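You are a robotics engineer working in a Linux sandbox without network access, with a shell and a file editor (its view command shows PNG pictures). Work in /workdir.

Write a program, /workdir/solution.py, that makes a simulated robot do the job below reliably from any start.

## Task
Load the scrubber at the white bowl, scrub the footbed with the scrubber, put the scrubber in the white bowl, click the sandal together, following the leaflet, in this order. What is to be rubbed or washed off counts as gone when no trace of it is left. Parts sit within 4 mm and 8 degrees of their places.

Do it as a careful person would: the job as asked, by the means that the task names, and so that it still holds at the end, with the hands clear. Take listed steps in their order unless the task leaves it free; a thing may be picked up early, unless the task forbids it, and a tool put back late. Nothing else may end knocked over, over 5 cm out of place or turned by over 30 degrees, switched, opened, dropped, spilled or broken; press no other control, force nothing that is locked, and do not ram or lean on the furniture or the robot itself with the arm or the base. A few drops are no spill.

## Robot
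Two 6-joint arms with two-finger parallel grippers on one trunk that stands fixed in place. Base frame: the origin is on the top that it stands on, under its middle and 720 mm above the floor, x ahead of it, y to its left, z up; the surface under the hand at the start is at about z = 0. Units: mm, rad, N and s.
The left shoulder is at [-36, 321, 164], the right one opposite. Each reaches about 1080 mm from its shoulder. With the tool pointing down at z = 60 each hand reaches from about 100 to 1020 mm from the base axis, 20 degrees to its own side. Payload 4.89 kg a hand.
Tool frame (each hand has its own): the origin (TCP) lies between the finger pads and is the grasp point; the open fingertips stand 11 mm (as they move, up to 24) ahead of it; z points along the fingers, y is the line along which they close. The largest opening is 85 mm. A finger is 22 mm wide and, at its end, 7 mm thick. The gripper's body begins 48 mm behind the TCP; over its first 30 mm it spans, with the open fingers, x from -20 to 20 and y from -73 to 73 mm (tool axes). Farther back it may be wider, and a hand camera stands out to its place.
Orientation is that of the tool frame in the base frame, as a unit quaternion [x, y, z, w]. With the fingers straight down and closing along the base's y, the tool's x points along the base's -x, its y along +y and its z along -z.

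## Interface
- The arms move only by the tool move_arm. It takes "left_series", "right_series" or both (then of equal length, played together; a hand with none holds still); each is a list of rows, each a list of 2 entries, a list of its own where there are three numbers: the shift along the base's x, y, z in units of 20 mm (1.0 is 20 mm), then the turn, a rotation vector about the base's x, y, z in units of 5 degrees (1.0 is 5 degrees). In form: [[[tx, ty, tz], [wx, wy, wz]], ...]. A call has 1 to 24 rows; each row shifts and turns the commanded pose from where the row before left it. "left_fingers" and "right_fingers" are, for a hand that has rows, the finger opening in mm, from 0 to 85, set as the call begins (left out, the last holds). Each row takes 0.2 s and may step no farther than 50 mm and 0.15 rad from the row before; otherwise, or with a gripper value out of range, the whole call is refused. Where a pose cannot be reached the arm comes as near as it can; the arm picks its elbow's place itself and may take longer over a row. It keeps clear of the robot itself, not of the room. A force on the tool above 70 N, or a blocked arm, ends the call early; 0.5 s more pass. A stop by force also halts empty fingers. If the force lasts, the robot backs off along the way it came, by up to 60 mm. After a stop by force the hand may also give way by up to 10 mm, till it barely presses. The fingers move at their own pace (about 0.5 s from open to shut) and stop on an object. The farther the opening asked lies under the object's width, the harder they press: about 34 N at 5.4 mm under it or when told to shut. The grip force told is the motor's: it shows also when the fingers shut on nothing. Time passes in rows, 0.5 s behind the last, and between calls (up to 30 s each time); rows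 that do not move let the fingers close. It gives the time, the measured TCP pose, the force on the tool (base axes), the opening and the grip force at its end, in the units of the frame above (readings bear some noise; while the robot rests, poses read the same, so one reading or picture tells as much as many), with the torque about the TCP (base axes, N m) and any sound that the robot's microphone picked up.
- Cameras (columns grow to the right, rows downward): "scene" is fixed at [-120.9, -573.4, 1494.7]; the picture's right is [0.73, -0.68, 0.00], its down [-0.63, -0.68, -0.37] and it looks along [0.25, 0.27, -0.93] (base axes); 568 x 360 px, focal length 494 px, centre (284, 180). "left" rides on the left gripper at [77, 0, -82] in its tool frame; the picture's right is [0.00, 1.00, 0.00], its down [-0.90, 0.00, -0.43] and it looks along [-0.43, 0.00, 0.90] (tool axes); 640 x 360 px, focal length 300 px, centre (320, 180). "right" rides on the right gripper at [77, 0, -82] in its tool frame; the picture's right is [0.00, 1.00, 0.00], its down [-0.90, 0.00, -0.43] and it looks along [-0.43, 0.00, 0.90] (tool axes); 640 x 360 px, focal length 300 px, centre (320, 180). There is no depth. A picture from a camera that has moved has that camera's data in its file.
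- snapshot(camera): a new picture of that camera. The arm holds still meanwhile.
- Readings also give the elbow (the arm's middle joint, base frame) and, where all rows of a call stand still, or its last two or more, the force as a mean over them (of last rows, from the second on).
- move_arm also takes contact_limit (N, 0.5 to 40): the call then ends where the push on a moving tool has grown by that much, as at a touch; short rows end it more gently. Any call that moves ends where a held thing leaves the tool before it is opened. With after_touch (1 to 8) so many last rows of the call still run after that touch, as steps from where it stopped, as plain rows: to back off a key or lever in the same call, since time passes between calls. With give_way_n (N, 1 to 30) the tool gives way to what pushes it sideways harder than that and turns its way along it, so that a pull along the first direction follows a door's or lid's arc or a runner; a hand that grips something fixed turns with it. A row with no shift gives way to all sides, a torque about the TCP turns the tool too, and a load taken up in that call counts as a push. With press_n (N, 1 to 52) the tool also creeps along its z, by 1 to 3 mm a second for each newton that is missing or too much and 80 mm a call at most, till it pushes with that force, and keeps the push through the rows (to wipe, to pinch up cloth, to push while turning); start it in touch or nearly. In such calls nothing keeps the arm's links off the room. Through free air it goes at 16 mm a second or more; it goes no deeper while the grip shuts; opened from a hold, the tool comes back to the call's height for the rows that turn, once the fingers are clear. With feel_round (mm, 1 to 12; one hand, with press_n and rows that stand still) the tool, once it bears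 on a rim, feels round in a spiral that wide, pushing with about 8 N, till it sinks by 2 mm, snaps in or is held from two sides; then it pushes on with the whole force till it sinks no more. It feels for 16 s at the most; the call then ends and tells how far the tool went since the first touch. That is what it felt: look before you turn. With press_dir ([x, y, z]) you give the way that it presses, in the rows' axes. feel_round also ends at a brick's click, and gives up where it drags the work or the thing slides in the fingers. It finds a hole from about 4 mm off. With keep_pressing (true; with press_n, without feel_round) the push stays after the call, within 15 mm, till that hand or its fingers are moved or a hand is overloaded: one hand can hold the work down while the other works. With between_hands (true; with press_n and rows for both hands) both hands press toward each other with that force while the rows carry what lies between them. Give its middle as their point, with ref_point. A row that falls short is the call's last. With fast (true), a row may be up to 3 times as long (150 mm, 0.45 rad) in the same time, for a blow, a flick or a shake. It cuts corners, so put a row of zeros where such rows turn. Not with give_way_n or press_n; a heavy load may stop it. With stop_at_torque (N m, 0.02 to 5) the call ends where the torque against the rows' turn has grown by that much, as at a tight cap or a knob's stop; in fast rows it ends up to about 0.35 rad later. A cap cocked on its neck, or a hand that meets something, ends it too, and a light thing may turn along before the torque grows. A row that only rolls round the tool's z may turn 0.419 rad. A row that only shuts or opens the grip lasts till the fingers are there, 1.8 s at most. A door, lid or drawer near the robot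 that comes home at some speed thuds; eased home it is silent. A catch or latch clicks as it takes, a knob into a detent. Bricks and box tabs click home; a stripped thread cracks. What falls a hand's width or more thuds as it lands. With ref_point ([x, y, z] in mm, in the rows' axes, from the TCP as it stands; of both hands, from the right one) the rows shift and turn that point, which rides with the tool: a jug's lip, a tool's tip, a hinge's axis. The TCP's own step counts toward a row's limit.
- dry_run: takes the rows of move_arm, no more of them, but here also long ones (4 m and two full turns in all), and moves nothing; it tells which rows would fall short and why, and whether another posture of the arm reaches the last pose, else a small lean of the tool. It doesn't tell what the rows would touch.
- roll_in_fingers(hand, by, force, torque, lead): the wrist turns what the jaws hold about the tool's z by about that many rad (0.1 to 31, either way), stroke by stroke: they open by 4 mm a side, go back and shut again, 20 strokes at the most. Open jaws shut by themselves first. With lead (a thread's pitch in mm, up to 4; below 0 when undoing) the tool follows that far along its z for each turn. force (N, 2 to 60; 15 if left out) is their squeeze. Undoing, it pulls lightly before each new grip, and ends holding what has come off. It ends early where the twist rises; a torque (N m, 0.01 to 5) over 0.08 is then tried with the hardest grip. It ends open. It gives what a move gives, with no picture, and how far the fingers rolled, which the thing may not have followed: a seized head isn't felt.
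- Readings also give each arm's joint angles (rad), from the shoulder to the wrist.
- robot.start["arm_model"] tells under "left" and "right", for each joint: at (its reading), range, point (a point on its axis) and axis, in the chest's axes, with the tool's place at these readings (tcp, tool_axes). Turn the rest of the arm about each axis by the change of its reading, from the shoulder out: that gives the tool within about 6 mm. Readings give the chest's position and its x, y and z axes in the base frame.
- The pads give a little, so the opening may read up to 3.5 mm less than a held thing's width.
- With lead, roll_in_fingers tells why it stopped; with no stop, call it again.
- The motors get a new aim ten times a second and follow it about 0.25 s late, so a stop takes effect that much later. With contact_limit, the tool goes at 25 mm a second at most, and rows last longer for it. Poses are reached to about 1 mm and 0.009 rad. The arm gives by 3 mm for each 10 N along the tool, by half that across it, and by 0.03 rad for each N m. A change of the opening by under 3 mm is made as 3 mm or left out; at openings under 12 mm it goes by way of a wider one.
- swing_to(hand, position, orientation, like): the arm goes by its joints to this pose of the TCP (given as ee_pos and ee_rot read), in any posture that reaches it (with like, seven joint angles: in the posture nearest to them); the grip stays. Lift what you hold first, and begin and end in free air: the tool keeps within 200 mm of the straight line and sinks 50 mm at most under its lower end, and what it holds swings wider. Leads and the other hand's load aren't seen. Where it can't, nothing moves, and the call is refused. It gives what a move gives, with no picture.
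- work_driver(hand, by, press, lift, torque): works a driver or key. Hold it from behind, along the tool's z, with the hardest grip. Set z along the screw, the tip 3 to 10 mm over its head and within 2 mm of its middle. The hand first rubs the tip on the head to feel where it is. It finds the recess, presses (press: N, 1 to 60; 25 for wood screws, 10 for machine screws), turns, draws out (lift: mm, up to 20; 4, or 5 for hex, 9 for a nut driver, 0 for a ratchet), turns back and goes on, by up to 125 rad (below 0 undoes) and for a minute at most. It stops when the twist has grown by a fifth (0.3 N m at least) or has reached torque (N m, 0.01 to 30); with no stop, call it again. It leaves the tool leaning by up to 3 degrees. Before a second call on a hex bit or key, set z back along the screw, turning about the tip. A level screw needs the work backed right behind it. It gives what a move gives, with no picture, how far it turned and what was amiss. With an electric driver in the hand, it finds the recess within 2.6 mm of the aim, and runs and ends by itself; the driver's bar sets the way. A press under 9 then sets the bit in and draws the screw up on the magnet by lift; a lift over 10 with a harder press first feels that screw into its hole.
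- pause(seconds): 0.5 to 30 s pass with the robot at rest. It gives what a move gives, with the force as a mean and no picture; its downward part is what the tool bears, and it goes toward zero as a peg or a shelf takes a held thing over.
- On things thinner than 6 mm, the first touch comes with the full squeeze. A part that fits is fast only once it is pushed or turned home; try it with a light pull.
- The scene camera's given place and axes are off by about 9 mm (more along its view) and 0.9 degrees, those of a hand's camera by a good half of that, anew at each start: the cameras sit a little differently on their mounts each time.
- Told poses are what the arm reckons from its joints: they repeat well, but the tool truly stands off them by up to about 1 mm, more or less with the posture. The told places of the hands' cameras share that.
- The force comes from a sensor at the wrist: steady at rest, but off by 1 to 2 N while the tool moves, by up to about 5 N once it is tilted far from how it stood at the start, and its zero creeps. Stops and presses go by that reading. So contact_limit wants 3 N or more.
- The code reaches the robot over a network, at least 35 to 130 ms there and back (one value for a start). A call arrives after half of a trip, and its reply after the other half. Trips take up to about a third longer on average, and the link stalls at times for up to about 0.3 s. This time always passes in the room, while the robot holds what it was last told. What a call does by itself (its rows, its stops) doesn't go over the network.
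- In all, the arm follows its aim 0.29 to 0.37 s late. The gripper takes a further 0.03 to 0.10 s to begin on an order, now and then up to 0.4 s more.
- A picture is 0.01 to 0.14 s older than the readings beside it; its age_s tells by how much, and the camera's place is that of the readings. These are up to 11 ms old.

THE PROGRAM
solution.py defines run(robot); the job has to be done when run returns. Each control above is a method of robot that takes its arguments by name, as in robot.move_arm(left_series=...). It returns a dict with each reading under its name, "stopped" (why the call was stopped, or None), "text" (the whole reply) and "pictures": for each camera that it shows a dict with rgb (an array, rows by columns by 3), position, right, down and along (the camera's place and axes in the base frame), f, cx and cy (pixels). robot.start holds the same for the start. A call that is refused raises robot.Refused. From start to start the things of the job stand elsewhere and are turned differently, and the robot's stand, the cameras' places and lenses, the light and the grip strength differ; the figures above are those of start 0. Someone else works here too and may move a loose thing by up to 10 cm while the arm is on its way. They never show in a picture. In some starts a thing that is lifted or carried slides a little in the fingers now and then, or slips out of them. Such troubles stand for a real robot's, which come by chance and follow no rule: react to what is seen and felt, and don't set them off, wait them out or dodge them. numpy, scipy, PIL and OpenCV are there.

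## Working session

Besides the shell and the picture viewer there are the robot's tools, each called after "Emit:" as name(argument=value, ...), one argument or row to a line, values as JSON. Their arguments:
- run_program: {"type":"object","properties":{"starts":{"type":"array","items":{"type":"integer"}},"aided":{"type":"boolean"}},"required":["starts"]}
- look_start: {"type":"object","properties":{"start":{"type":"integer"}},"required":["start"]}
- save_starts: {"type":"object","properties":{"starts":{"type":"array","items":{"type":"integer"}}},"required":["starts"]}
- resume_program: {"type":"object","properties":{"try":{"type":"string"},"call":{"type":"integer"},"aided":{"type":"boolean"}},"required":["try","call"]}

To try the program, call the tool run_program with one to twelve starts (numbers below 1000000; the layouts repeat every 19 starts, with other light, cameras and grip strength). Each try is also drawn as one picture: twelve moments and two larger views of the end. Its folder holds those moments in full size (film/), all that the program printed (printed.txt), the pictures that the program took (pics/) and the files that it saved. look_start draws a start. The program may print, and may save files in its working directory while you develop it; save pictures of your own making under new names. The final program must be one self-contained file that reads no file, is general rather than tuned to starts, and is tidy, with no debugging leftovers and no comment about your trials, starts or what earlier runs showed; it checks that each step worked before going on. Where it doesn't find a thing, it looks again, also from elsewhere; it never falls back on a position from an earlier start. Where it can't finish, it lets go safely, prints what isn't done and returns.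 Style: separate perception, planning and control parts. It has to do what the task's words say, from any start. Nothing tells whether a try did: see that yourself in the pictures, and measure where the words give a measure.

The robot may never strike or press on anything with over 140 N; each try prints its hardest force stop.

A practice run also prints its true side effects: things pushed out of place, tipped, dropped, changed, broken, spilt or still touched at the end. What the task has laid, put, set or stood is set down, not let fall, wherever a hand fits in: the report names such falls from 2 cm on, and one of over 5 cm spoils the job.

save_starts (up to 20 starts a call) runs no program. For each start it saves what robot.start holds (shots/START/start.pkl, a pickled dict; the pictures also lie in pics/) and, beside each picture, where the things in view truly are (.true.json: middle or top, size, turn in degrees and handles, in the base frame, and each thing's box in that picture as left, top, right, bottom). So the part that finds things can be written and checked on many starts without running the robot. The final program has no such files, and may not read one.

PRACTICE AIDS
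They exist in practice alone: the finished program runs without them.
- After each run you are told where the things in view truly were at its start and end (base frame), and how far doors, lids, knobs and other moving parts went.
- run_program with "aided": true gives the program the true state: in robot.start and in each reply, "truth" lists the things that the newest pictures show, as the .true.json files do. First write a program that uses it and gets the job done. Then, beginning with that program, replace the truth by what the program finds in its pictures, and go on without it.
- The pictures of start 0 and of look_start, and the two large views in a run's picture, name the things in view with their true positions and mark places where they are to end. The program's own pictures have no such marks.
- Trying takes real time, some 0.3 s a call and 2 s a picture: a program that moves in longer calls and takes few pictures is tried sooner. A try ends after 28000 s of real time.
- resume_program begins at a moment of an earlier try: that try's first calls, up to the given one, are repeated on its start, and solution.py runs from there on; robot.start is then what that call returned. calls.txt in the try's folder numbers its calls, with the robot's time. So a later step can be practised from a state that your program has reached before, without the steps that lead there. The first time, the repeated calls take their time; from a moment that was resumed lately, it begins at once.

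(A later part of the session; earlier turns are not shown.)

```bash
cd /workdir; cat src/c_perception.py
```

```text
# ======================================================================================
# Perception
# ======================================================================================


def ramp(values, zero, one):
    return np.clip((values - zero) / (one - zero), 0, 1)


def sample(image, pixels):
    """The image at an array of (column, row) places with two leading axes."""
    pixels = pixels.astype(np.float32)
    return cv2.remap(image, pixels[..., 0], pixels[..., 1], cv2.INTER_LINEAR, borderMode=cv2.BORDER_REPLICATE)


class Camera:
    """What is learnt about a hand's camera: how it sits on its mount and how it shows grey."""

    def __init__(self):
        self.correction, self.grey = np.eye(4), np.full(3, 125.0)


class View:
    """One picture of a hand's camera, with the place that it was taken from."""

    def __init__(self, camera, picture, opening):
        axes = Rotation.from_matrix(np.array([picture[key] for key in ("right", "down", "along")]).T)
        self.camera, self.opening, self.rgb = camera, opening, picture["rgb"]
        self.told = pose_of(axes.as_matrix(), picture["position"])
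        self.tool = self.told @ inverse(MOUNT)
        self.focal, self.centre = picture["f"], np.array([picture["cx"], picture["cy"]]) - 0.5
        self.held = None
        self.cache = {}

    @property
    def pose(self):
        return self.told @ self.camera.correction

    def from_tool(self):
        """The same picture, with the tool frame as its world."""
        view = copy.copy(self)
        view.told, view.tool, view.held = MOUNT, np.eye(4), None
        return view

    def project(self, points):
        local = carry(inverse(self.pose), points)
        return self.focal * local[..., :2] / np.maximum(local[..., 2:], 5.0) + self.centre

    def rays(self, pixels):
        flat = (pixels - self.centre) / self.focal
        return unit(np.concatenate([flat, np.ones_like(flat[..., :1])], -1) @ self.pose[:3, :3].T)

    def cover(self, pieces, pose, margin=0):
        """The mask of the pixels that the pieces fill."""
        mask = np.zeros(self.rgb.shape[:2], np.uint8)
        for piece in pieces:
            corners = np.clip(self.project(carry(pose, piece)), -2000, 2000)
            cv2.fillConvexPoly(mask, cv2.convexHull(np.round(corners * 8).astype(np.int32)), 1, shift=3)
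        return cv2.dilate(mask, np.ones((2 * margin + 1,) * 2, np.uint8))

    def clear(self, hiding=()):
        """The mask of the pixels that neither the hand, its load nor the given things hide."""
        if "hand" not in self.cache:
            boxes = hand_boxes(self.opening)[:8]
            self.cache["hand"] = self.cover([box(*ends.T) for ends in boxes], self.tool, 2)
        hidden = self.cache["hand"].copy()
        for thing, pose in hiding:
            hidden |= self.cover(thing.body.pieces, pose, 2)
        if self.held:
            hidden |= self.cover(self.held[0].body.pieces, self.tool @ self.held[1], 5)
        hidden[:2] = hidden[-2:] = hidden[:, :2] = hidden[:, -2:] = 1
        return 1 - hidden

    @property
    def colour(self):
        """The picture in units of the table's grey."""
        return cv2.GaussianBlur(self.rgb / self.camera.grey, (0, 0), 0.6).astype(np.float32)

    def look(self, name):
        """How much each pixel looks like the named material, from 0 to 1."""
        if name not in self.cache:
            self.cache[name] = material(self.colour, name).astype(np.float32)
        return self.cache[name]


def material(colour, name):
    red, green, blue = cv2.split(colour)
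    light = (red + green + blue) / 3
    warm = (red - blue) / (3 * light + 0.16)
    leafy = (green - (red + blue) / 2) / (3 * light + 0.16)
    plain = ramp(np.hypot(warm, leafy), 0.13, 0.04)
    return {
        "dark": lambda: np.maximum(plain * ramp(light, 0.9, 0.4), ramp(light, 0.42, 0.25)),
        "shade": lambda: ramp(light, 1.6, 0.4),
        "hole": lambda: ramp(light / cv2.dilate(light + 0.05, np.ones((9, 9))), 0.95, 0.5),
        "pale": lambda: plain * (ramp(light, 0.3, 0.6) + ramp(light, 0.6, 1.2)) / 2,
        "white": lambda: ramp(np.hypot(warm, leafy), 0.16, 0.08) * ramp(light, 0.7, 1.6),
        "cream": lambda: ramp(warm, 0.008, 0.028) * ramp(warm, 0.11, 0.08) * ramp(np.abs(leafy), 0.05, 0.03),
        "green": lambda: ramp(leafy, 0.04, 0.17) * ramp(warm, 0.2, 0.1),
        "blue": lambda: ramp(warm, -0.06, -0.24),
        "orange": lambda: ramp(warm, 0.2, 0.36) * ramp(np.abs(leafy + 0.01), 0.11, 0.06),
        "red": lambda: ramp(leafy, -0.06, -0.14),
        "yellow": lambda: ramp(warm, 0.2, 0.33) * ramp(leafy, 0.02, 0.07),
    }[name]()


def outline(view, shape, pose, clear, spacing=3.0):
    """Points on the shape's visible outline: their places in space and picture, and their normals."""
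    corners = carry(pose, shape.corners)
    if shape.front is not None and unit(view.pose[:3, 3] - corners[0]) @ pose[:3, :3] @ shape.front < 0.25:
        return np.zeros((0, 3)), np.zeros((0, 2)), np.zeros((0, 2))
    flat = view.project(corners)
    hulls = [cv2.convexHull(piece, returnPoints=False)[:, 0] + first
             for first, piece in zip(np.r_[0, shape.splits], np.split(flat.astype(np.float32), shape.splits))]
    starts, ends = np.concatenate(hulls), np.concatenate([np.roll(hull, -1) for hull in hulls])
    sides = flat[ends] - flat[starts]
    lengths, outward = np.linalg.norm(sides, axis=1) + 1e-9, unit(sides) @ [[0, -1], [1, 0]]
    passed = np.cumsum(lengths)
    at = np.arange(spacing / 2, passed[-1], max(spacing, passed[-1] / 1500))
    side = np.searchsorted(passed, at)
    rest = ((passed[side] - at) / lengths[side])[:, None]
    points = corners[starts[side]] * rest + corners[ends[side]] * (1 - rest)
    pixels, normals = view.project(points), outward[side]
    beyond = (pixels + 0.1 * normals) @ outward.T - (flat[starts] * outward).sum(axis=1)
    beyond = np.maximum.reduceat(beyond, np.cumsum([0] + [len(hull) for hull in hulls[:-1]]), axis=1)
    keep = (beyond.min(axis=1) > 0) & (pick(clear, pixels) == 1)
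    return points[keep], pixels[keep], normals[keep]


def pick(image, pixels):
    """The image at the nearest whole pixels; the border stands for all that lies outside."""
    whole = (pixels + 0.5).astype(int)
    return image[np.clip(whole[..., 1], 0, image.shape[0] - 1), np.clip(whole[..., 0], 0, image.shape[1] - 1)]


def find_edges(view, look, pixels, normals, reach):
    """For each point, the way along its normal to the material's edge, and how plain that edge is."""
    if "colour" not in view.cache:
        view.cache["colour"] = view.colour
    steps = np.arange(-reach - 2, reach + 2.01, 0.5)
    lines = pixels[:, None] + steps[:, None] * normals[:, None]
    aside = (normals @ [[0, 1], [-1, 0]])[:, None]
    colour = sum(sample(view.cache["colour"], lines + k * aside) for k in (-1, 0, 1)) / 3
    likeness = sample(view.look(look), lines)
    change = colour[:, 2:] - colour[:, :-2]
    slope = np.linalg.norm(change - 0.5 * change.mean(axis=2, keepdims=True), axis=2)
    before, middle, after = slope[:, 2:-4], slope[:, 3:-3], slope[:, 4:-2]
    contrast = np.clip(likeness[:, :-8] - likeness[:, 8:], 0, 1)
    sharp = np.clip(likeness[:, 3:-5] - likeness[:, 5:-3], 0, 1)
    score = (middle >= np.maximum(before, after)) * np.sqrt(middle * contrast * sharp)
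    best = (score * np.exp(-0.7 * (steps[4:-4] / reach) ** 2)).argmax(axis=1)
    chosen = np.arange(len(best)), best
    bend = np.minimum(before[chosen] - 2 * middle[chosen] + after[chosen], -1e-6)
    offsets = steps[4:-4][best] + 0.25 * np.clip((before[chosen] - after[chosen]) / bend, -1, 1)
    return offsets, ramp(contrast[chosen], 0.08, 0.3) * ramp(middle[chosen], 0.008, 0.03) * (score[chosen] > 0)


Fit = collections.namedtuple("Fit", "pose support seen")
LOOSE, FLAT = (20, 20, 10, 20, 20, 20), (20, 20, 2, 0.02, 0.02, 20)


def refine(shapes, sights, start, leeway=LOOSE, reaches=(6, 4, 3, 2, 2, 2)):
    """Moves a pose till the shapes' outlines lie on the edges in the (view, clear mask) sights.

    The leeway says how far the pose may be from the start, in shifts and turns along the world's
    axes. The support of the result is the share of the outline that has an edge under it.
    """
    pose, stiffness = start, 1 / np.array(leeway, float) ** 2
    centre = shapes[0].corners.mean(axis=0)
    start_pivot = start @ shift(centre)
    support = seen = 0
    for reach in reaches:
        pivot = pose @ shift(centre)
        rows, misses, weights, tally = [], [], [], collections.defaultdict(list)
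        for (view, clear), shape in itertools.product(sights, shapes):
            points, pixels, normals = outline(view, shape, pose, clear)
            if shape.weight == 0 or len(points) == 0:
                continue
            offsets, plainness = find_edges(view, shape.look, pixels, normals, reach)
            depth = carry(inverse(view.pose), points)[:, 2:]
            pull = np.c_[normals * view.focal, -(normals * (pixels - view.centre)).sum(axis=1)] / depth
            pull = pull @ view.pose[:3, :3].T
            rows.append(np.c_[pull, np.radians(np.cross(points - pivot[:3, 3], pull))])
            misses.append(offsets)
            weights.append(plainness * shape.weight)
            tally[shape].append(plainness * ramp(np.abs(offsets), 1.8, 0.8))
        if not rows:
            return Fit(pose, 0.0, 0)
        rows, misses, weights = np.vstack(rows), np.concatenate(misses), np.concatenate(weights)
        drift = np.r_[pivot[:3, 3] - start_pivot[:3, 3], rotation_between(start_pivot, pivot)]
        step = np.zeros(6)
        for _ in range(4):
            trust = weights / (1 + ((misses - rows @ step) / (0.3 * reach)) ** 2)
            step = np.linalg.solve(rows.T * trust @ rows + np.diag(stiffness),
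                                   rows.T * trust @ misses - stiffness * drift)
        pose = nudged(pivot, step) @ shift(-centre)
        hits = [np.concatenate(parts) for parts in tally.values()]
        support = np.average([part.mean() for part in hits], weights=[len(part) ** 0.5 for part in hits])
        seen = sum(len(part) for part in hits)
    return Fit(pose, support, seen)


def sweep(shapes, sights, pose, offsets):
    """A coarse score of the pose for each of many level shifts."""
    total, count = np.zeros(len(offsets)), np.full(len(offsets), 15.0)
    for (view, clear), shape in itertools.product(sights, shapes):
        points, pixels, normals = outline(view, shape, pose, np.ones_like(clear), 7.0)
        if shape.weight == 0 or len(points) == 0:
            continue
        middle = points.mean(axis=0)
        moved = pixels + (view.project(middle + offsets) - view.project(middle))[:, None]
        likeness, visible = view.look(shape.look), pick(clear, moved)
        contrast = pick(likeness, moved - 2.5 * normals) - pick(likeness, moved + 3.0 * normals)
        total += (contrast * visible).sum(axis=1)
        count += visible.sum(axis=1)
    return total / count


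def grid(xs, ys, z=0.0):
    return np.stack([*np.meshgrid(xs, ys, indexing="ij"), np.full((len(xs), len(ys)), z)], -1)


def likely_poses(thing, shapes, sights, area, rests, floor):
    """Rough poses at which the shapes, seen from above, stand out in the area ((x from, to), (y from, to))."""
    cell, found = 3.0, []
    half = int(thing.radius / cell) + 7
    cells = grid(*[np.arange(low - half * cell, high + half * cell, cell) for low, high in area])
    for rest in rests:
        shown = [shape for shape in shapes if shape.weight and (shape.front is None or rest[2, :3] @ shape.front > 0.5)]
        shares, sizes = [], [(stencil(shape, rest, half, cell) > 0).sum() ** 0.75 for shape in shown]
        for shape in shown:
            total, seen = np.zeros(cells.shape[:2]), np.zeros(cells.shape[:2])
            level = cells + (floor + carry(rest, shape.corners)[:, 2].mean()) * Z
            for view, clear in sights:
                pixels = view.project(level)
                total += pick(view.look(shape.look), pixels) * pick(clear, pixels)
                seen += pick(clear, pixels)
            shares.append((total / (seen + 0.3)).astype(np.float32))
        upright = rest[2, 2] > 0.5
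        whole = 1 if upright and thing.round else 180 if upright and len(thing.alike) > 1 else 360
        yaws = np.arange(0, whole, min(15, 500 // thing.radius))
        scores = np.array([np.average([cv2.filter2D(share, -1, stencil(shape, turn(Z, yaw) @ rest, half, cell))
                                       for shape, share in zip(shown, shares)], axis=0, weights=sizes)
                           for yaw in yaws])
        peaks = scores == maximum_filter(scores, (3, 5, 5), mode=("wrap", "nearest", "nearest"))
        peaks[:, :half] = peaks[:, -half:] = peaks[:, :, :half] = peaks[:, :, -half:] = False
        places = np.argwhere(peaks & (scores > 0.04))
        for k, i, j in places[np.argsort(-scores[tuple(places.T)])[:int(10 + thing.radius / 2)]]:
            found.append(shift(cells[i, j] + floor * Z) @ turn(Z, yaws[k]) @ rest)
    return found


def stencil(shape, pose, half, cell):
    """A filter that weighs the shape's footprint against the band around it."""
    inside = np.zeros((2 * half + 1,) * 2, np.uint8)
    for piece in shape.pieces:
        corners = carry(pose, piece)[:, 1::-1] / cell + half
        cv2.fillConvexPoly(inside, cv2.convexHull(np.round(corners * 8).astype(np.int32)), 1, shift=3)
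    band = cv2.dilate(inside, cv2.getStructuringElement(cv2.MORPH_ELLIPSE, (11, 11))) - inside
    return (inside / inside.sum() - band / band.sum()).astype(np.float32)


def best_sights(sights, thing, pose, count):
    """The sights that show most of the thing."""
    points = carry(pose, thing.skin[::max(1, len(thing.skin) // 60)])
    shares = [pick(clear, view.project(points)).mean() for view, clear in sights]
    return [sights[k] for k in np.argsort(shares)[::-1][:count] if shares[k] > 0.15]


def best_fit(thing, shapes, sights, guesses, leeway=LOOSE):
    """Sorts rough poses by a quick score, refines the better ones and returns the best fit."""
    steps = np.arange(-7.5, 7.6, 2.5)
    offsets, scored = grid(steps, steps).reshape(-1, 3), []
    for pose in guesses:
        near = best_sights(sights, thing, pose, 6)
        scores = sweep(shapes, near[:4], pose, offsets)
        scored.append((scores.max(), shift(offsets[scores.argmax()]) @ pose, near))
    scored.sort(key=lambda entry: -entry[0])
    fits = [refine(shapes, near, pose, leeway, (8, 6, 4, 4, 3, 2, 2)) for _, pose, near in scored[:5]]
    return max(fits, key=lambda fit: fit.support * fit.seen / (fit.seen + 20), default=Fit(np.eye(4), 0.0, 0))


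# --- Calibration of a hand's camera ---------------------------------------------------


def table_grey(views):
    """The colour in which the pictures show what is grey."""
    pixels = np.vstack([view.rgb[:210:4, ::4].reshape(-1, 3) for view in views]).astype(float)
    pixels = pixels[(pixels.min(axis=1) > 50) & (pixels.max(axis=1) < 235)]
    tint = np.ones(3)
    for tolerance in (0.3, 0.15, 0.08):
        balanced = pixels / tint
        grey = pixels[np.ptp(balanced, axis=1) < tolerance * balanced.max(axis=1)]
        tint = np.median(grey / grey.mean(axis=1, keepdims=True), axis=0)
    return tint * np.median(grey.mean(axis=1))


def common_points(views):
    """Rows of (view, other view, column, row, other column, other row) that show the same spot."""
    sift, features, rows = cv2.SIFT_create(contrastThreshold=0.02), [], []
    for view in views:
        keys, looks = sift.detectAndCompute(cv2.cvtColor(view.rgb, cv2.COLOR_RGB2GRAY), view.clear())
        features.append((np.array([key.pt for key in keys]) - 0.25, looks))
    for i, j in itertools.combinations(range(len(views)), 2):
        if min(len(features[i][0]), len(features[j][0])) > 2:
            rows += [(i, j, *features[i][0][best.queryIdx], *features[j][0][best.trainIdx])
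                     for best, second in cv2.BFMatcher().knnMatch(features[i][1], features[j][1], k=2)
                     if best.distance < 0.72 * second.distance]
    rows = np.array(rows).reshape(-1, 6)
    return rows[np.linalg.norm(rows[:, 2:4] - rows[:, 4:], axis=1) > 5]


def sight_lines(views, pairs):
    """Origins and directions of the two sight lines of each pair."""
    poses, lines = np.array([view.pose for view in views]), []
    for which, pixels in ((pairs[:, 0], pairs[:, 2:4]), (pairs[:, 1], pairs[:, 4:])):
        flat = np.c_[(pixels - views[0].centre) / views[0].focal, np.ones(len(pairs))]
        own = poses[which.astype(int)]
        lines += [own[:, :3, 3], unit(np.einsum("nij,nj->ni", own[:, :3, :3], flat))]
    return lines


def skew(views, pairs):
    """By how many pixels the sight lines of each pair miss each other."""
    start, ray, other_start, other_ray = sight_lines(views, pairs)
    base = other_start - start
    scale = np.hypot(*[np.linalg.norm(np.cross(line, base), axis=1) for line in (ray, other_ray)])
    return views[0].focal * (np.cross(ray, other_ray) * base).sum(axis=1) / (scale + 1e-6)


def calibrate(camera, views):
    """Fits the camera's seat on its mount to views with open fingers; returns the spots that it saw.

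    Spots seen from several places give its turn; the hand's own fingers then give its place.
    """
    camera.grey = table_grey(views)
    pairs = common_points(views)
    pairs = pairs[np.abs(skew(views, pairs)) < 20]
    pads = finger_pads(FULL_OPENING)
    fingers = []

    def misses(step):
        camera.correction = nudged(np.eye(4), step)
        on_fingers = [((view.project(points) - edges) * normals).sum(axis=1) * trust
                      for view, points, edges, normals, trust in fingers]
        return np.concatenate([skew(views, pairs), *on_fingers, step * (0.02, 0.02, 0.02, 0.1, 0.1, 0.1)])

    step = np.zeros(6)
    for reach in (0, 0, 6, 3, 2):
        fingers = []
        for view in views if reach else ():
            own = view.from_tool()
            points, pixels, normals = outline(own, pads, np.eye(4), np.ones(view.rgb.shape[:2], np.uint8))
            free = (points[:, 2] > 6) | ((points[:, 0] < 0) & (points[:, 2] > -22))
            points, pixels, normals = points[free], pixels[free], normals[free]
            offsets, plainness = find_edges(own, pads.look, pixels, normals, reach)
            fingers.append((own, points, pixels + offsets[:, None] * normals, normals, 0.5 * plainness))
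        step = least_squares(misses, step, loss="cauchy", f_scale=0.5 if step.any() else 2.0).x
    misses(step)
    for view in views:
        view.cache.clear()
    return meeting_points(views, pairs[np.abs(skew(views, pairs)) < 0.5])


def meeting_points(views, pairs):
    start, ray, other_start, other_ray = sight_lines(views, pairs)
    across = np.cross(ray, other_ray)
    spread = (across ** 2).sum(axis=1)
    distance = (np.cross(other_start - start, other_ray) * across).sum(axis=1) / (spread + 1e-9)
    return (start + distance[:, None] * ray)[(spread > 0.01) & (distance > 80)]


# --- What stands in the way -----------------------------------------------------------


def standing_clutter(spots):
    """Points on what stands up from the table: clusters of spots, and a leaning sheet among them."""
    spots = spots[(spots[:, 2] > 35) & (spots[:, 2] < 300)]
    if len(spots) < 3:
        return np.zeros((0, 3))
    chance, sheet = np.random.default_rng(0), np.zeros((0, 3))
    for a, b, c in spots[chance.integers(len(spots), size=(600, 3))]:
        normal = unit(np.cross(b - a, c - a))
        on_it = spots[np.abs((spots - a) @ normal) < 2.5]
        if 0.2 < abs(normal[2]) < 0.75 and len(on_it) > len(sheet):
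            sheet = on_it
    crowded = spots[np.array([len(near) for near in KDTree(spots).query_ball_point(spots, 8.0)]) >= 4]
    if len(sheet) < 20:
        return crowded
    middle = sheet.mean(axis=0)
    normal = np.linalg.svd(sheet - middle, full_matrices=False)[2][2]
    across = unit(np.cross(Z, normal))
    upward = np.cross(normal, across)
    low, high = np.percentile((sheet - middle) @ across, (2, 98))
    face = grid(np.arange(low - 110, high + 110, 8.0), np.arange(-300, 300, 8.0)).reshape(-1, 3)
    face = middle + face[:, :1] * across + face[:, 1:2] * upward
    return np.vstack([crowded, face[(face[:, 2] > 0) & (face[:, 2] < 250)]])


# --- The things and their places ------------------------------------------------------

WORK_AREA = ((150, 520), (-680, 400))
RESTING = (4, 4, 0.7, 1, 1, 3)
IN_HAND = (5, 1, 3, 2, 8, 2)


def upright(thing, pose):
    """Of the poses that look alike, the one with the top most nearly up."""
    return max((pose @ spin for spin in thing.alike), key=lambda alike: round(alike[2, 2], 2))


def tilt_of(pose):
    return angle_between(pose[:3, 2], Z)


class Scene:
    """Where the things are believed to be, kept up to date from pictures."""

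    def __init__(self):
        self.poses, self.mounted, self.clutter = {}, [], np.zeros((0, 3))

    def shapes(self, thing):
        covered = [SEATS[part][1] for part in self.mounted]
        return [thing.body] + [mark for mark in thing.marks if mark not in covered]

    def sights(self, thing, views, others=()):
        """The views with masks that leave out what covers the thing, and the other things named."""
        if thing is SOLE:
            others = [part for part in self.mounted if part in (NARROW_STRAP, WIDE_STRAP)]
        hiding = [(other, self.poses[other]) for other in others if other in self.poses and other is not thing]
        return [(view, view.clear(hiding)) for view in views]

    def place(self, thing, pose):
        if thing is SOLE:
            for part in self.mounted:
                self.poses[part] = pose @ inverse(self.poses[SOLE]) @ self.poses[part]
        self.poses[thing] = upright(thing, pose)

    def find(self, thing, views, area=WORK_AREA):
        """Searches the area for the thing, first standing as usual and then in its other rests."""
        shapes, is_large = self.shapes(thing), thing in (SOLE, BOWL, CUP)
        others = (SOLE, NARROW_STRAP, WIDE_STRAP) if thing in (NARROW_STRAP, WIDE_STRAP) else ()
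        sights, unmasked = self.sights(thing, views, others), self.sights(thing, views)
        floor = TABLE_TOP if is_large or thing is SCRUBBER else 2 * BOARD_TOP if thing is FOOTBED else BOARD_TOP - 2
        fits = []
        for rest in thing.rests:
            guesses = likely_poses(thing, shapes, sights, area, [rest], floor)
            fits.append(best_fit(thing, shapes, unmasked, guesses, FLAT if is_large else LOOSE))
            if is_clear(fits[-1], 0.7):
                break
        best = max(fits, key=lambda fit: fit.support * (fit.seen > 30))
        if is_clear(best, 0.52):
            self.place(thing, best.pose)
        return is_clear(best, 0.52)

    def follow(self, thing, views, leeway=RESTING):
        """Corrects the thing's pose from new views; fails if it is no longer about there."""
        fit = refine(self.shapes(thing), self.sights(thing, views), self.poses[thing], leeway)
        if is_clear(fit, 0.55):
            self.place(thing, fit.pose)
        return is_clear(fit, 0.55)

    def obstacles(self, *without):
        return np.vstack([self.clutter] + [carry(pose, thing.skin) for thing, pose in self.poses.items()
                                           if thing not in without])


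def is_clear(fit, support):
    return fit.support >= support and fit.seen >= 25


def fit_in_hand(thing, views, guess):
    """The pose of a held thing in the tool frame; a wider search follows if it has slid."""
    sights = [(own, own.clear()) for own in (view.from_tool() for view in views)]
    shapes = [thing.body] + thing.marks
    fit = refine(shapes, sights, guess, IN_HAND)
    if fit.support < 0.6:
        grasp = shift(0, 0, 15)
        for x, z, swivel in itertools.product((-7, 0, 7), (0, 7), (-12, 0, 12)):
            slid = shift(x, 0, z) @ grasp @ turn(Y, swivel) @ inverse(grasp) @ guess
            other = refine(shapes, sights, slid, IN_HAND, (8, 6, 4, 3, 2, 2))
            fit = other if other.support > fit.support + 0.08 and other.seen > 0.6 * fit.seen else fit
    return fit
```

```bash
cd /workdir; cat src/d_planning.py src/e_control.py
```

```text
# ======================================================================================
# Planning
# ======================================================================================

WRIST_BACK, WRIST_LINK, WRIST_ASIDE, ARM_LENGTH, WRIST_RADIUS = 242.0, 100.0, 127.0, 808.0, 62.0
ROW_SHIFT, ROW_TURN = 42.0, 8.0
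BOX_MARGINS = np.array([0, 0, 0.5, 0.5, 2, 2, 4, 4, 4, 4, 6, 5, 5])
NO_WAY = np.inf


class Reach:
    """The geometry of one arm: which tool poses suit it, and smooth ways between them."""

    def __init__(self, base, sign):
        self.base, self.sign = np.asarray(base, float), sign

    def wrist(self, position, direction):
        """The wrist's centre, the normal of the arm's plane and the axis of the last but one joint."""
        centre = position - WRIST_BACK * direction
        out = centre - self.base
        aside = np.degrees(np.arcsin(min(1.0, WRIST_ASIDE / np.hypot(out[0], out[1]))))
        normal = turn(Z, bearing(out) + self.sign * aside)[:3, 1]
        return centre, normal, unit(np.cross(direction, normal))

    def joints(self, pose):
        centre, normal, axis = self.wrist(pose[:3, 3], pose[:3, 2])
        bend = centre - WRIST_LINK * axis
        return np.array([centre, bend, bend + self.sign * WRIST_ASIDE * normal])

    def roll(self, pose):
        """The angle of the last joint: zero with the camera toward the arm's base."""
        axis = self.wrist(pose[:3, 3], pose[:3, 2])[2]
        return np.degrees(np.arctan2(pose[:3, 1] @ axis, -pose[:3, 0] @ axis))

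    def pose(self, position, direction, roll):
        axis = self.wrist(position, direction)[2]
        return pose_of(np.c_[-axis, np.cross(axis, direction), direction], position) @ turn(Z, roll)

    def strain(self, pose):
        """A cost for the arm's posture at this pose."""
        centre, normal, _ = self.wrist(pose[:3, 3], pose[:3, 2])
        roll, out = abs(self.roll(pose)), np.linalg.norm((pose[:3, 3] - self.base)[:2])
        if (roll > 168 or abs(normal @ pose[:3, 2]) > 0.93 or np.linalg.norm((centre - self.base)[:2]) < 150
                or np.linalg.norm(self.joints(pose)[2] - self.base) > ARM_LENGTH):
            return NO_WAY
        return roll / 200 + max(0, roll - 140) / 15 + tilt_of(pose @ DOWN) / 30 + max(0, 265 - out) / 30

    def between(self, start, end):
        """Poses that swing round the arm's base from one pose to the other, without the first."""
        def spread(pose):
            out = pose[:3, 3] - self.base
            lean = rotation_between(np.eye(4), swing(-Z, pose[:3, 2]))
            return np.r_[np.hypot(out[0], out[1]), bearing(out), out[2], self.roll(pose), lean]

        def poses(count):
            return [self.pose(self.base + turn(Z, around)[:3, :3] @ (out, 0, up),
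                              -nudged(np.eye(4), np.r_[0, 0, 0, lean])[:3, 2], roll)
                    for out, around, up, roll, *lean in np.linspace(spread(start), spread(end), count + 1)]

        rough = poses(12)
        far, turned = 12 * np.max([gap(a, b) for a, b in zip(rough, rough[1:])], axis=0)
        return poses(int(max(far / ROW_SHIFT, turned / ROW_TURN)) + 1)[1:]


def straight(start, end, step=ROW_SHIFT):
    far, turned = gap(start, end)
    count = int(max(far / step, turned / ROW_TURN)) + 1
    whole = np.r_[end[:3, 3] - start[:3, 3], rotation_between(start, end)]
    return [nudged(start, whole * k / count) for k in range(1, count + 1)]


def lowest(pose, opening, load=None):
    """The height of the lowest point of the hand and of the points of its load."""
    boxes = hand_boxes(opening)
    heights = np.minimum(boxes[:, 0] * pose[2, :3], boxes[:, 1] * pose[2, :3]).sum(axis=1) + pose[2, 3]
    return min((heights - BOX_MARGINS).min(), NO_WAY if load is None else carry(pose, load)[:, 2].min())


def clearance(reach, pose, opening, obstacles):
    """How far the hand and the wrist stay from the table and the points, up to 25 mm."""
    local = carry(inverse(pose), obstacles)
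    near = local[(np.abs(local[:, :2]) < (130, 110)).all(axis=1) & (local[:, 2] < 50)][:, None]
    boxes, joints = hand_boxes(opening), reach.joints(pose)
    to_hand = np.maximum(boxes[:, 0] - near, near - boxes[:, 1]).max(axis=2) - BOX_MARGINS
    high = obstacles[obstacles[:, 2] > joints[:, 2].min() - WRIST_RADIUS - 25]
    to_wrist = np.linalg.norm(high[:, None] - joints, axis=2) - WRIST_RADIUS
    return min(to_hand.min(initial=25), to_wrist.min(initial=25), lowest(pose, opening),
               joints[:, 2].min() - WRIST_RADIUS - 20)


def route(reach, start, end, opening, obstacles, load=None):
    """The lowest clear way up, across and down from one pose to another."""
    tall = obstacles[obstacles[:, 2] > 45]
    tree = KDTree(tall)

    def is_free(pose):
        return (lowest(pose, opening, load) > 62 and clearance(reach, pose, opening, tall) > 10
                and (load is None or tree.query(carry(pose, load), distance_upper_bound=15)[0].min() > 14))

    for height in np.arange(min(start[2, 3], end[2, 3]), 520, 15.0).tolist() + [520.0]:
        first, last = (at_height(pose, max(height, pose[2, 3])) for pose in (start, end))
        across = reach.between(first, last)
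        if all(is_free(pose) for pose in [first] + across):
            break
    way = straight(start, first) + across + straight(last, end)
    return [pose for before, pose in zip([start] + way, way) if max(gap(before, pose)) > 0.01] or [end]


def viewpoint(target, distance, yaw, slant):
    """The tool pose whose camera looks at the target, slanted from straight down toward the fingers."""
    hand = hand_pose((0, 0, 0), yaw, 25.45 - slant)
    camera = hand @ MOUNT
    return pose_of(hand, np.asarray(target) - distance * camera[:3, 2] - camera[:3, 3])


def viewpoints(reach, target, distance, obstacles):
    """Clear poses that look at the target from different sides."""
    facing = bearing(target - reach.base)
    for turned, slant in ((0, 20), (75, 20), (-75, 20), (0, 0), (125, 15), (-125, 15), (50, 40), (-50, 40)):
        pose = viewpoint(target, distance, facing + turned, slant)
        if reach.strain(pose) < NO_WAY and clearance(reach, pose, FULL_OPENING, obstacles) > 12:
            yield pose


# --- Grips ----------------------------------------------------------------------------

Grip = collections.namedtuple("Grip", "tool width slack cost")
Transfer = collections.namedtuple("Transfer", "cost grip pose approach goal")
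APPROACH = 70.0


def grips(frame, width, leans, cost=0.0, rise=9.0):
    """Grips whose fingertips meet at the frame's origin and close along its y, with wide or narrow jaws."""
    return [Grip(frame @ hand_pose((0, 0, rise * abs(np.sin(np.radians(lean)))), yaw, lean)
                 @ shift(0, 0, -fingertip(width)), width, min(slack, FULL_OPENING - width),
                 cost + abs(lean) / 20 + (slack < 10))
            for lean in leans for yaw in (0, 180) for slack in (16, 8)]


def leg_grips(strap, y, z, slope, thickness):
    """Grips on a leg of a lying strap that can also stand it on its feet."""
    found = []
    for spin, side, depth, lean in itertools.product(strap.alike, (1, -1), (14, 10), (58, 48)):
        frame = spin @ shift(side * (strap.width / 2 - depth), y, z) @ turn(X, slope) @ turn(Y, side * lean)
        found += grips(frame, thickness, (0,), (depth < 14) + (lean < 58))
    return found


def across_x(z):
    return shift(0, 0, z) @ turn(Z, 90)


SLIGHT, STEEP = (0, 10, -10, 20, -20), (0, 20, -20, 45, -45)

# Grips that can bring a thing to its goal, and further ones that can only lay it ready for those.
FINAL_GRIPS = {
    GREEN_PAD: grips(across_x(2.5), 34, SLIGHT),
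    ORANGE_PAD: grips(across_x(2.5), 38, SLIGHT),
    BLUE_PAD: grips(across_x(2.5), 38, SLIGHT),
    FOOTBED: grips(shift(-34, 0, 2.8), 52, (0, 15, -15, 25, -25, 35, -35)),
    NARROW_STRAP: grips(across_x(33), 28, (0,)) + grips(across_x(33), 28, (12, -12), 1.0),
    WIDE_STRAP: grips(across_x(45), 42, (0,)) + grips(across_x(45), 42, (12, -12), 1.0),
    BUCKLE: grips(across_x(2.2), 32, SLIGHT) + grips(shift(0, 0, 2.2), 30, SLIGHT, 0.3),
    SCRUBBER: [grip for lean in (-30, -40, 30, 40) for grip in
               grips(shift(0, 0, 68) @ turn(Y, lean) @ shift(0, 0, -20), 24.6, (0,), abs(lean) / 20 + (lean > 0))[:1]],
}
HELPING_GRIPS = {
    GREEN_PAD: grips(across_x(2.5), 34, STEEP) + grips(shift(0, 0, 2.5), 54, STEEP),
    ORANGE_PAD: grips(across_x(2.5), 38, STEEP) + grips(shift(0, 0, 2.5), 30, STEEP),
    BLUE_PAD: grips(across_x(2.5), 38, STEEP),
    FOOTBED: FINAL_GRIPS[FOOTBED],
    NARROW_STRAP: FINAL_GRIPS[NARROW_STRAP] + leg_grips(NARROW_STRAP, 49.0, 14, 6, 9.5),
    WIDE_STRAP: FINAL_GRIPS[WIDE_STRAP] + leg_grips(WIDE_STRAP, 42.2, 16, 2, 9.5),
    BUCKLE: grips(across_x(2.2), 32, STEEP) + grips(shift(0, 0, 2.2), 30, STEEP),
    SCRUBBER: [grip for lean in (0, 30, 55, -55) for grip in
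               grips(shift(0, 0, 68) @ turn(Y, lean) @ shift(0, 0, -8), 24.6, (0,), abs(lean) / 30)],
}


def variants(thing, pose):
    """The poses that the thing has just as well."""
    spins = [turn(Z, yaw) for yaw in range(0, 360, 15)] if thing.round else [np.eye(4)]
    return [pose @ alike @ spin for alike in thing.alike for spin in spins
            if not (thing.round and alike[0, 0] < 0)]


def crowding(reach, tool, approach, openings, obstacles):
    """A cost for how tight it is at the tool pose and on the way to it."""
    room = min(clearance(reach, tool, opening, obstacles) for opening in openings)
    for back in (8, 20, 40, APPROACH):
        if room > 0.3:
            room = min(room, clearance(reach, shift(back * approach) @ tool, openings[0], obstacles))
    return NO_WAY if room <= 0.3 else max(0.0, 2.2 - room)


def transfers(reach, thing, pose, options, goals, here, there):
    """Ways to take the thing and bring it to one of the (cost, pose) goals, the cheapest first.

    The points here and there are what is in the way at the two ends.
    """
    skin, found = carry(pose, thing.skin), []
    here = here[np.linalg.norm(here - pose[:3, 3], axis=1) < 420]
    for grip in options:
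        openings, picks = (grip.width + grip.slack, grip.width), []
        for variant in variants(thing, pose):
            tool = variant @ grip.tool
            if tool[2, 2] < -0.6:
                picks.append((reach.strain(tool), variant, tool))
        taken = []
        for strain, variant, tool in sorted(picks, key=lambda entry: entry[0]):
            approach = unit(-tool[:3, 2] + (variant[:3, 2] if variant[2, 2] > 0.8 else Z))
            if strain < NO_WAY and len(taken) < 5 and clearance(reach, tool, openings[0], skin) > 0.3:
                cost = strain + crowding(reach, tool, approach, openings, here)
                taken += [(cost, variant, approach)] * int(cost < NO_WAY)
        if not taken:
            continue
        puts = sorted(((cost + reach.strain(goal @ grip.tool), k) for k, (cost, goal) in enumerate(goals)))
        given = []
        for cost, k in puts[:60]:
            if cost < NO_WAY and len(given) < 3:
                cost += crowding(reach, goals[k][1] @ grip.tool, Z, (grip.width + 8, grip.width), there)
                given += [(cost, goals[k][1])] * int(cost < NO_WAY)
        found += [Transfer(grip.cost + take + give, grip, variant, approach, goal)
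                  for take, variant, approach in taken for give, goal in given]
    return sorted(found, key=lambda transfer: transfer.cost)


def free_places(thing, board, obstacles):
    """Goals that stand the thing upright on the board, with a cost for having little room."""
    standing = obstacles[obstacles[:, 2] > BOARD_TOP + 3]
    tree, outline_points = KDTree(standing[:, :2]), thing.skin[::4]
    goals = []
    for x, y, yaw in itertools.product(range(-120, 121, 20), range(-10, 101, 20), range(0, 360, 30)):
        on_board = shift(x, y, BOARD_TOP) @ turn(Z, yaw)
        spot = carry(on_board, outline_points)[:, :2]
        if (np.abs(spot) < BOARD_HALF - 5).all():
            room = tree.query(carry(board @ on_board, outline_points)[:, :2], distance_upper_bound=40)[0].min()
            if room > 12:
                goals.append((max(0.0, 35 - room) / 8, board @ on_board))
    return goals


# --- Scrubbing ------------------------------------------------------------------------

SCRUB_END, SCRUB_SIDE, SCRUB_ADVANCE = 99.0, 14.0, 4.5


def strokes(start, end):
    """Points on the footbed for crosswise strokes that advance from one x to another."""
    count = int(abs(end - start) / SCRUB_ADVANCE) + 1
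    xs = np.r_[[start] * 4, np.linspace(start, end, 2 * count + 1), [end] * 4]
    return [(x, SCRUB_SIDE * (0, 1, 0, -1)[k % 4], FOOTBED_TOP) for k, x in enumerate(xs)]


# ======================================================================================
# Control
# ======================================================================================

STILL = [[0.0, 0.0, 0.0], [0.0, 0.0, 0.0]]
SQUEEZE = 6.5


class Setback(Exception):
    """A step did not work; it can be tried again."""


class Unfinished(Exception):
    """A step keeps failing."""


def rows_through(start, poses):
    return [[((b[:3, 3] - a[:3, 3]) / 20).tolist(), (rotation_between(a, b) / 5).tolist()]
            for a, b in zip([start] + poses, poses)]


def blend(a, b, share):
    return nudged(a, share * np.r_[b[:3, 3] - a[:3, 3], rotation_between(a, b)])


class Arm:
    """One arm with its hand and camera."""

    def __init__(self, robot, side):
        self.robot, self.side, self.camera = robot, side, Camera()
        base = np.add(robot.start["chest position"], robot.start["arm_model"][side]["point"][0])
        self.reach = Reach(base, 1 if side == "left" else -1)
        self.load, self.in_hand, self.grip, self.snapped = None, None, None, False
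        self.offset = np.zeros(6)
        self.take_readings(robot.start)
        self.pose = self.reading

    def take_readings(self, reply):
        self.reading = pose_of(Rotation.from_quat(reply[self.side + "_ee_rot"]).as_matrix(), reply[self.side + "_ee_pos"])
        self.opening, self.squeeze = reply[self.side + "_grip_width"], reply[self.side + "_gripper_force"]
        self.force = np.array(reply[self.side + "_contact_force"])

    def call(self, poses, fingers=None, **options):
        """Plays up to 24 rows; returns why the call was stopped, if it was."""
        options[self.side + "_series"] = rows_through(self.pose, poses)
        if fingers is not None:
            options[self.side + "_fingers"] = float(np.clip(fingers, 0, FULL_OPENING))
        reply = self.robot.move_arm(**options)
        self.take_readings(reply)
        self.snapped |= "snap" in reply["text"] or "click" in reply["text"]
        measured = nudged(self.reading, self.offset)
        arrived = not reply["stopped"] and "press_n" not in options and max(gap(measured, poses[-1])) < 1.5
        self.pose = blend(poses[-1], measured, 0.3) if arrived else measured
        if self.load and (self.squeeze < 3 or "left the tool" in (reply["stopped"] or "")):
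            lost, self.load = self.load, None
            raise Setback(f"the {lost.name} slipped out of the fingers")
        return reply["stopped"]

    def move(self, poses, fingers=None, **options):
        """Follows the poses; returns whether a touch ended the move."""
        for first in range(0, len(poses), 24):
            part = poses[first:first + 24]
            stopped = self.call(part, fingers if first == 0 else None, **options)
            if stopped and "contact_limit" in options:
                return True
            if stopped or ("press_n" not in options and gap(self.pose, part[-1])[0] > 8):
                raise Setback(f"the {self.side} arm did not get there ({stopped or 'out of reach'})")
        return False

    def line(self, end, step=ROW_SHIFT):
        self.move(straight(self.pose, end, step))

    def feel(self, end, limit=4.0):
        """Goes slowly toward the pose; returns whether it touched something on the way."""
        return self.move(straight(self.pose, end, 5.0), contact_limit=limit)

    def press(self, force, rows=4):
        self.move([self.pose] * rows, press_n=force, press_dir=[0, 0, -1])

    def set_fingers(self, opening):
        self.move([self.pose] * 3, opening)

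    def let_go(self):
        opening, self.load = self.grip.width + 9, None
        self.set_fingers(opening)

    def look(self):
        """Takes a picture; its place is also the best reading of the tool's pose."""
        self.move([self.pose])
        view = View(self.camera, self.robot.snapshot(camera=self.side)["pictures"][self.side], self.opening)
        self.offset = np.r_[view.tool[:3, 3] - self.reading[:3, 3], rotation_between(self.reading, view.tool)]
        self.pose = pose_of(view.tool, blend(self.pose, view.tool, 0.6)[:3, 3])
        view.held = self.load and (self.load, self.in_hand)
        return view

    def can_reach(self, pose):
        """Asks the robot whether the hand can come down to the pose."""
        above = at_height(pose, max(pose[2, 3], 200))
        start = at_height(self.pose, max(self.pose[2, 3], 200))
        way = self.reach.between(start, above)
        way = [start] + way[:-1][::len(way) // 18 + 1] + [above, blend(above, pose, 0.6), pose]
        reply = self.robot.dry_run(**{self.side + "_series": rows_through(self.pose, way)})
        return "would fall short" not in reply["text"]
```

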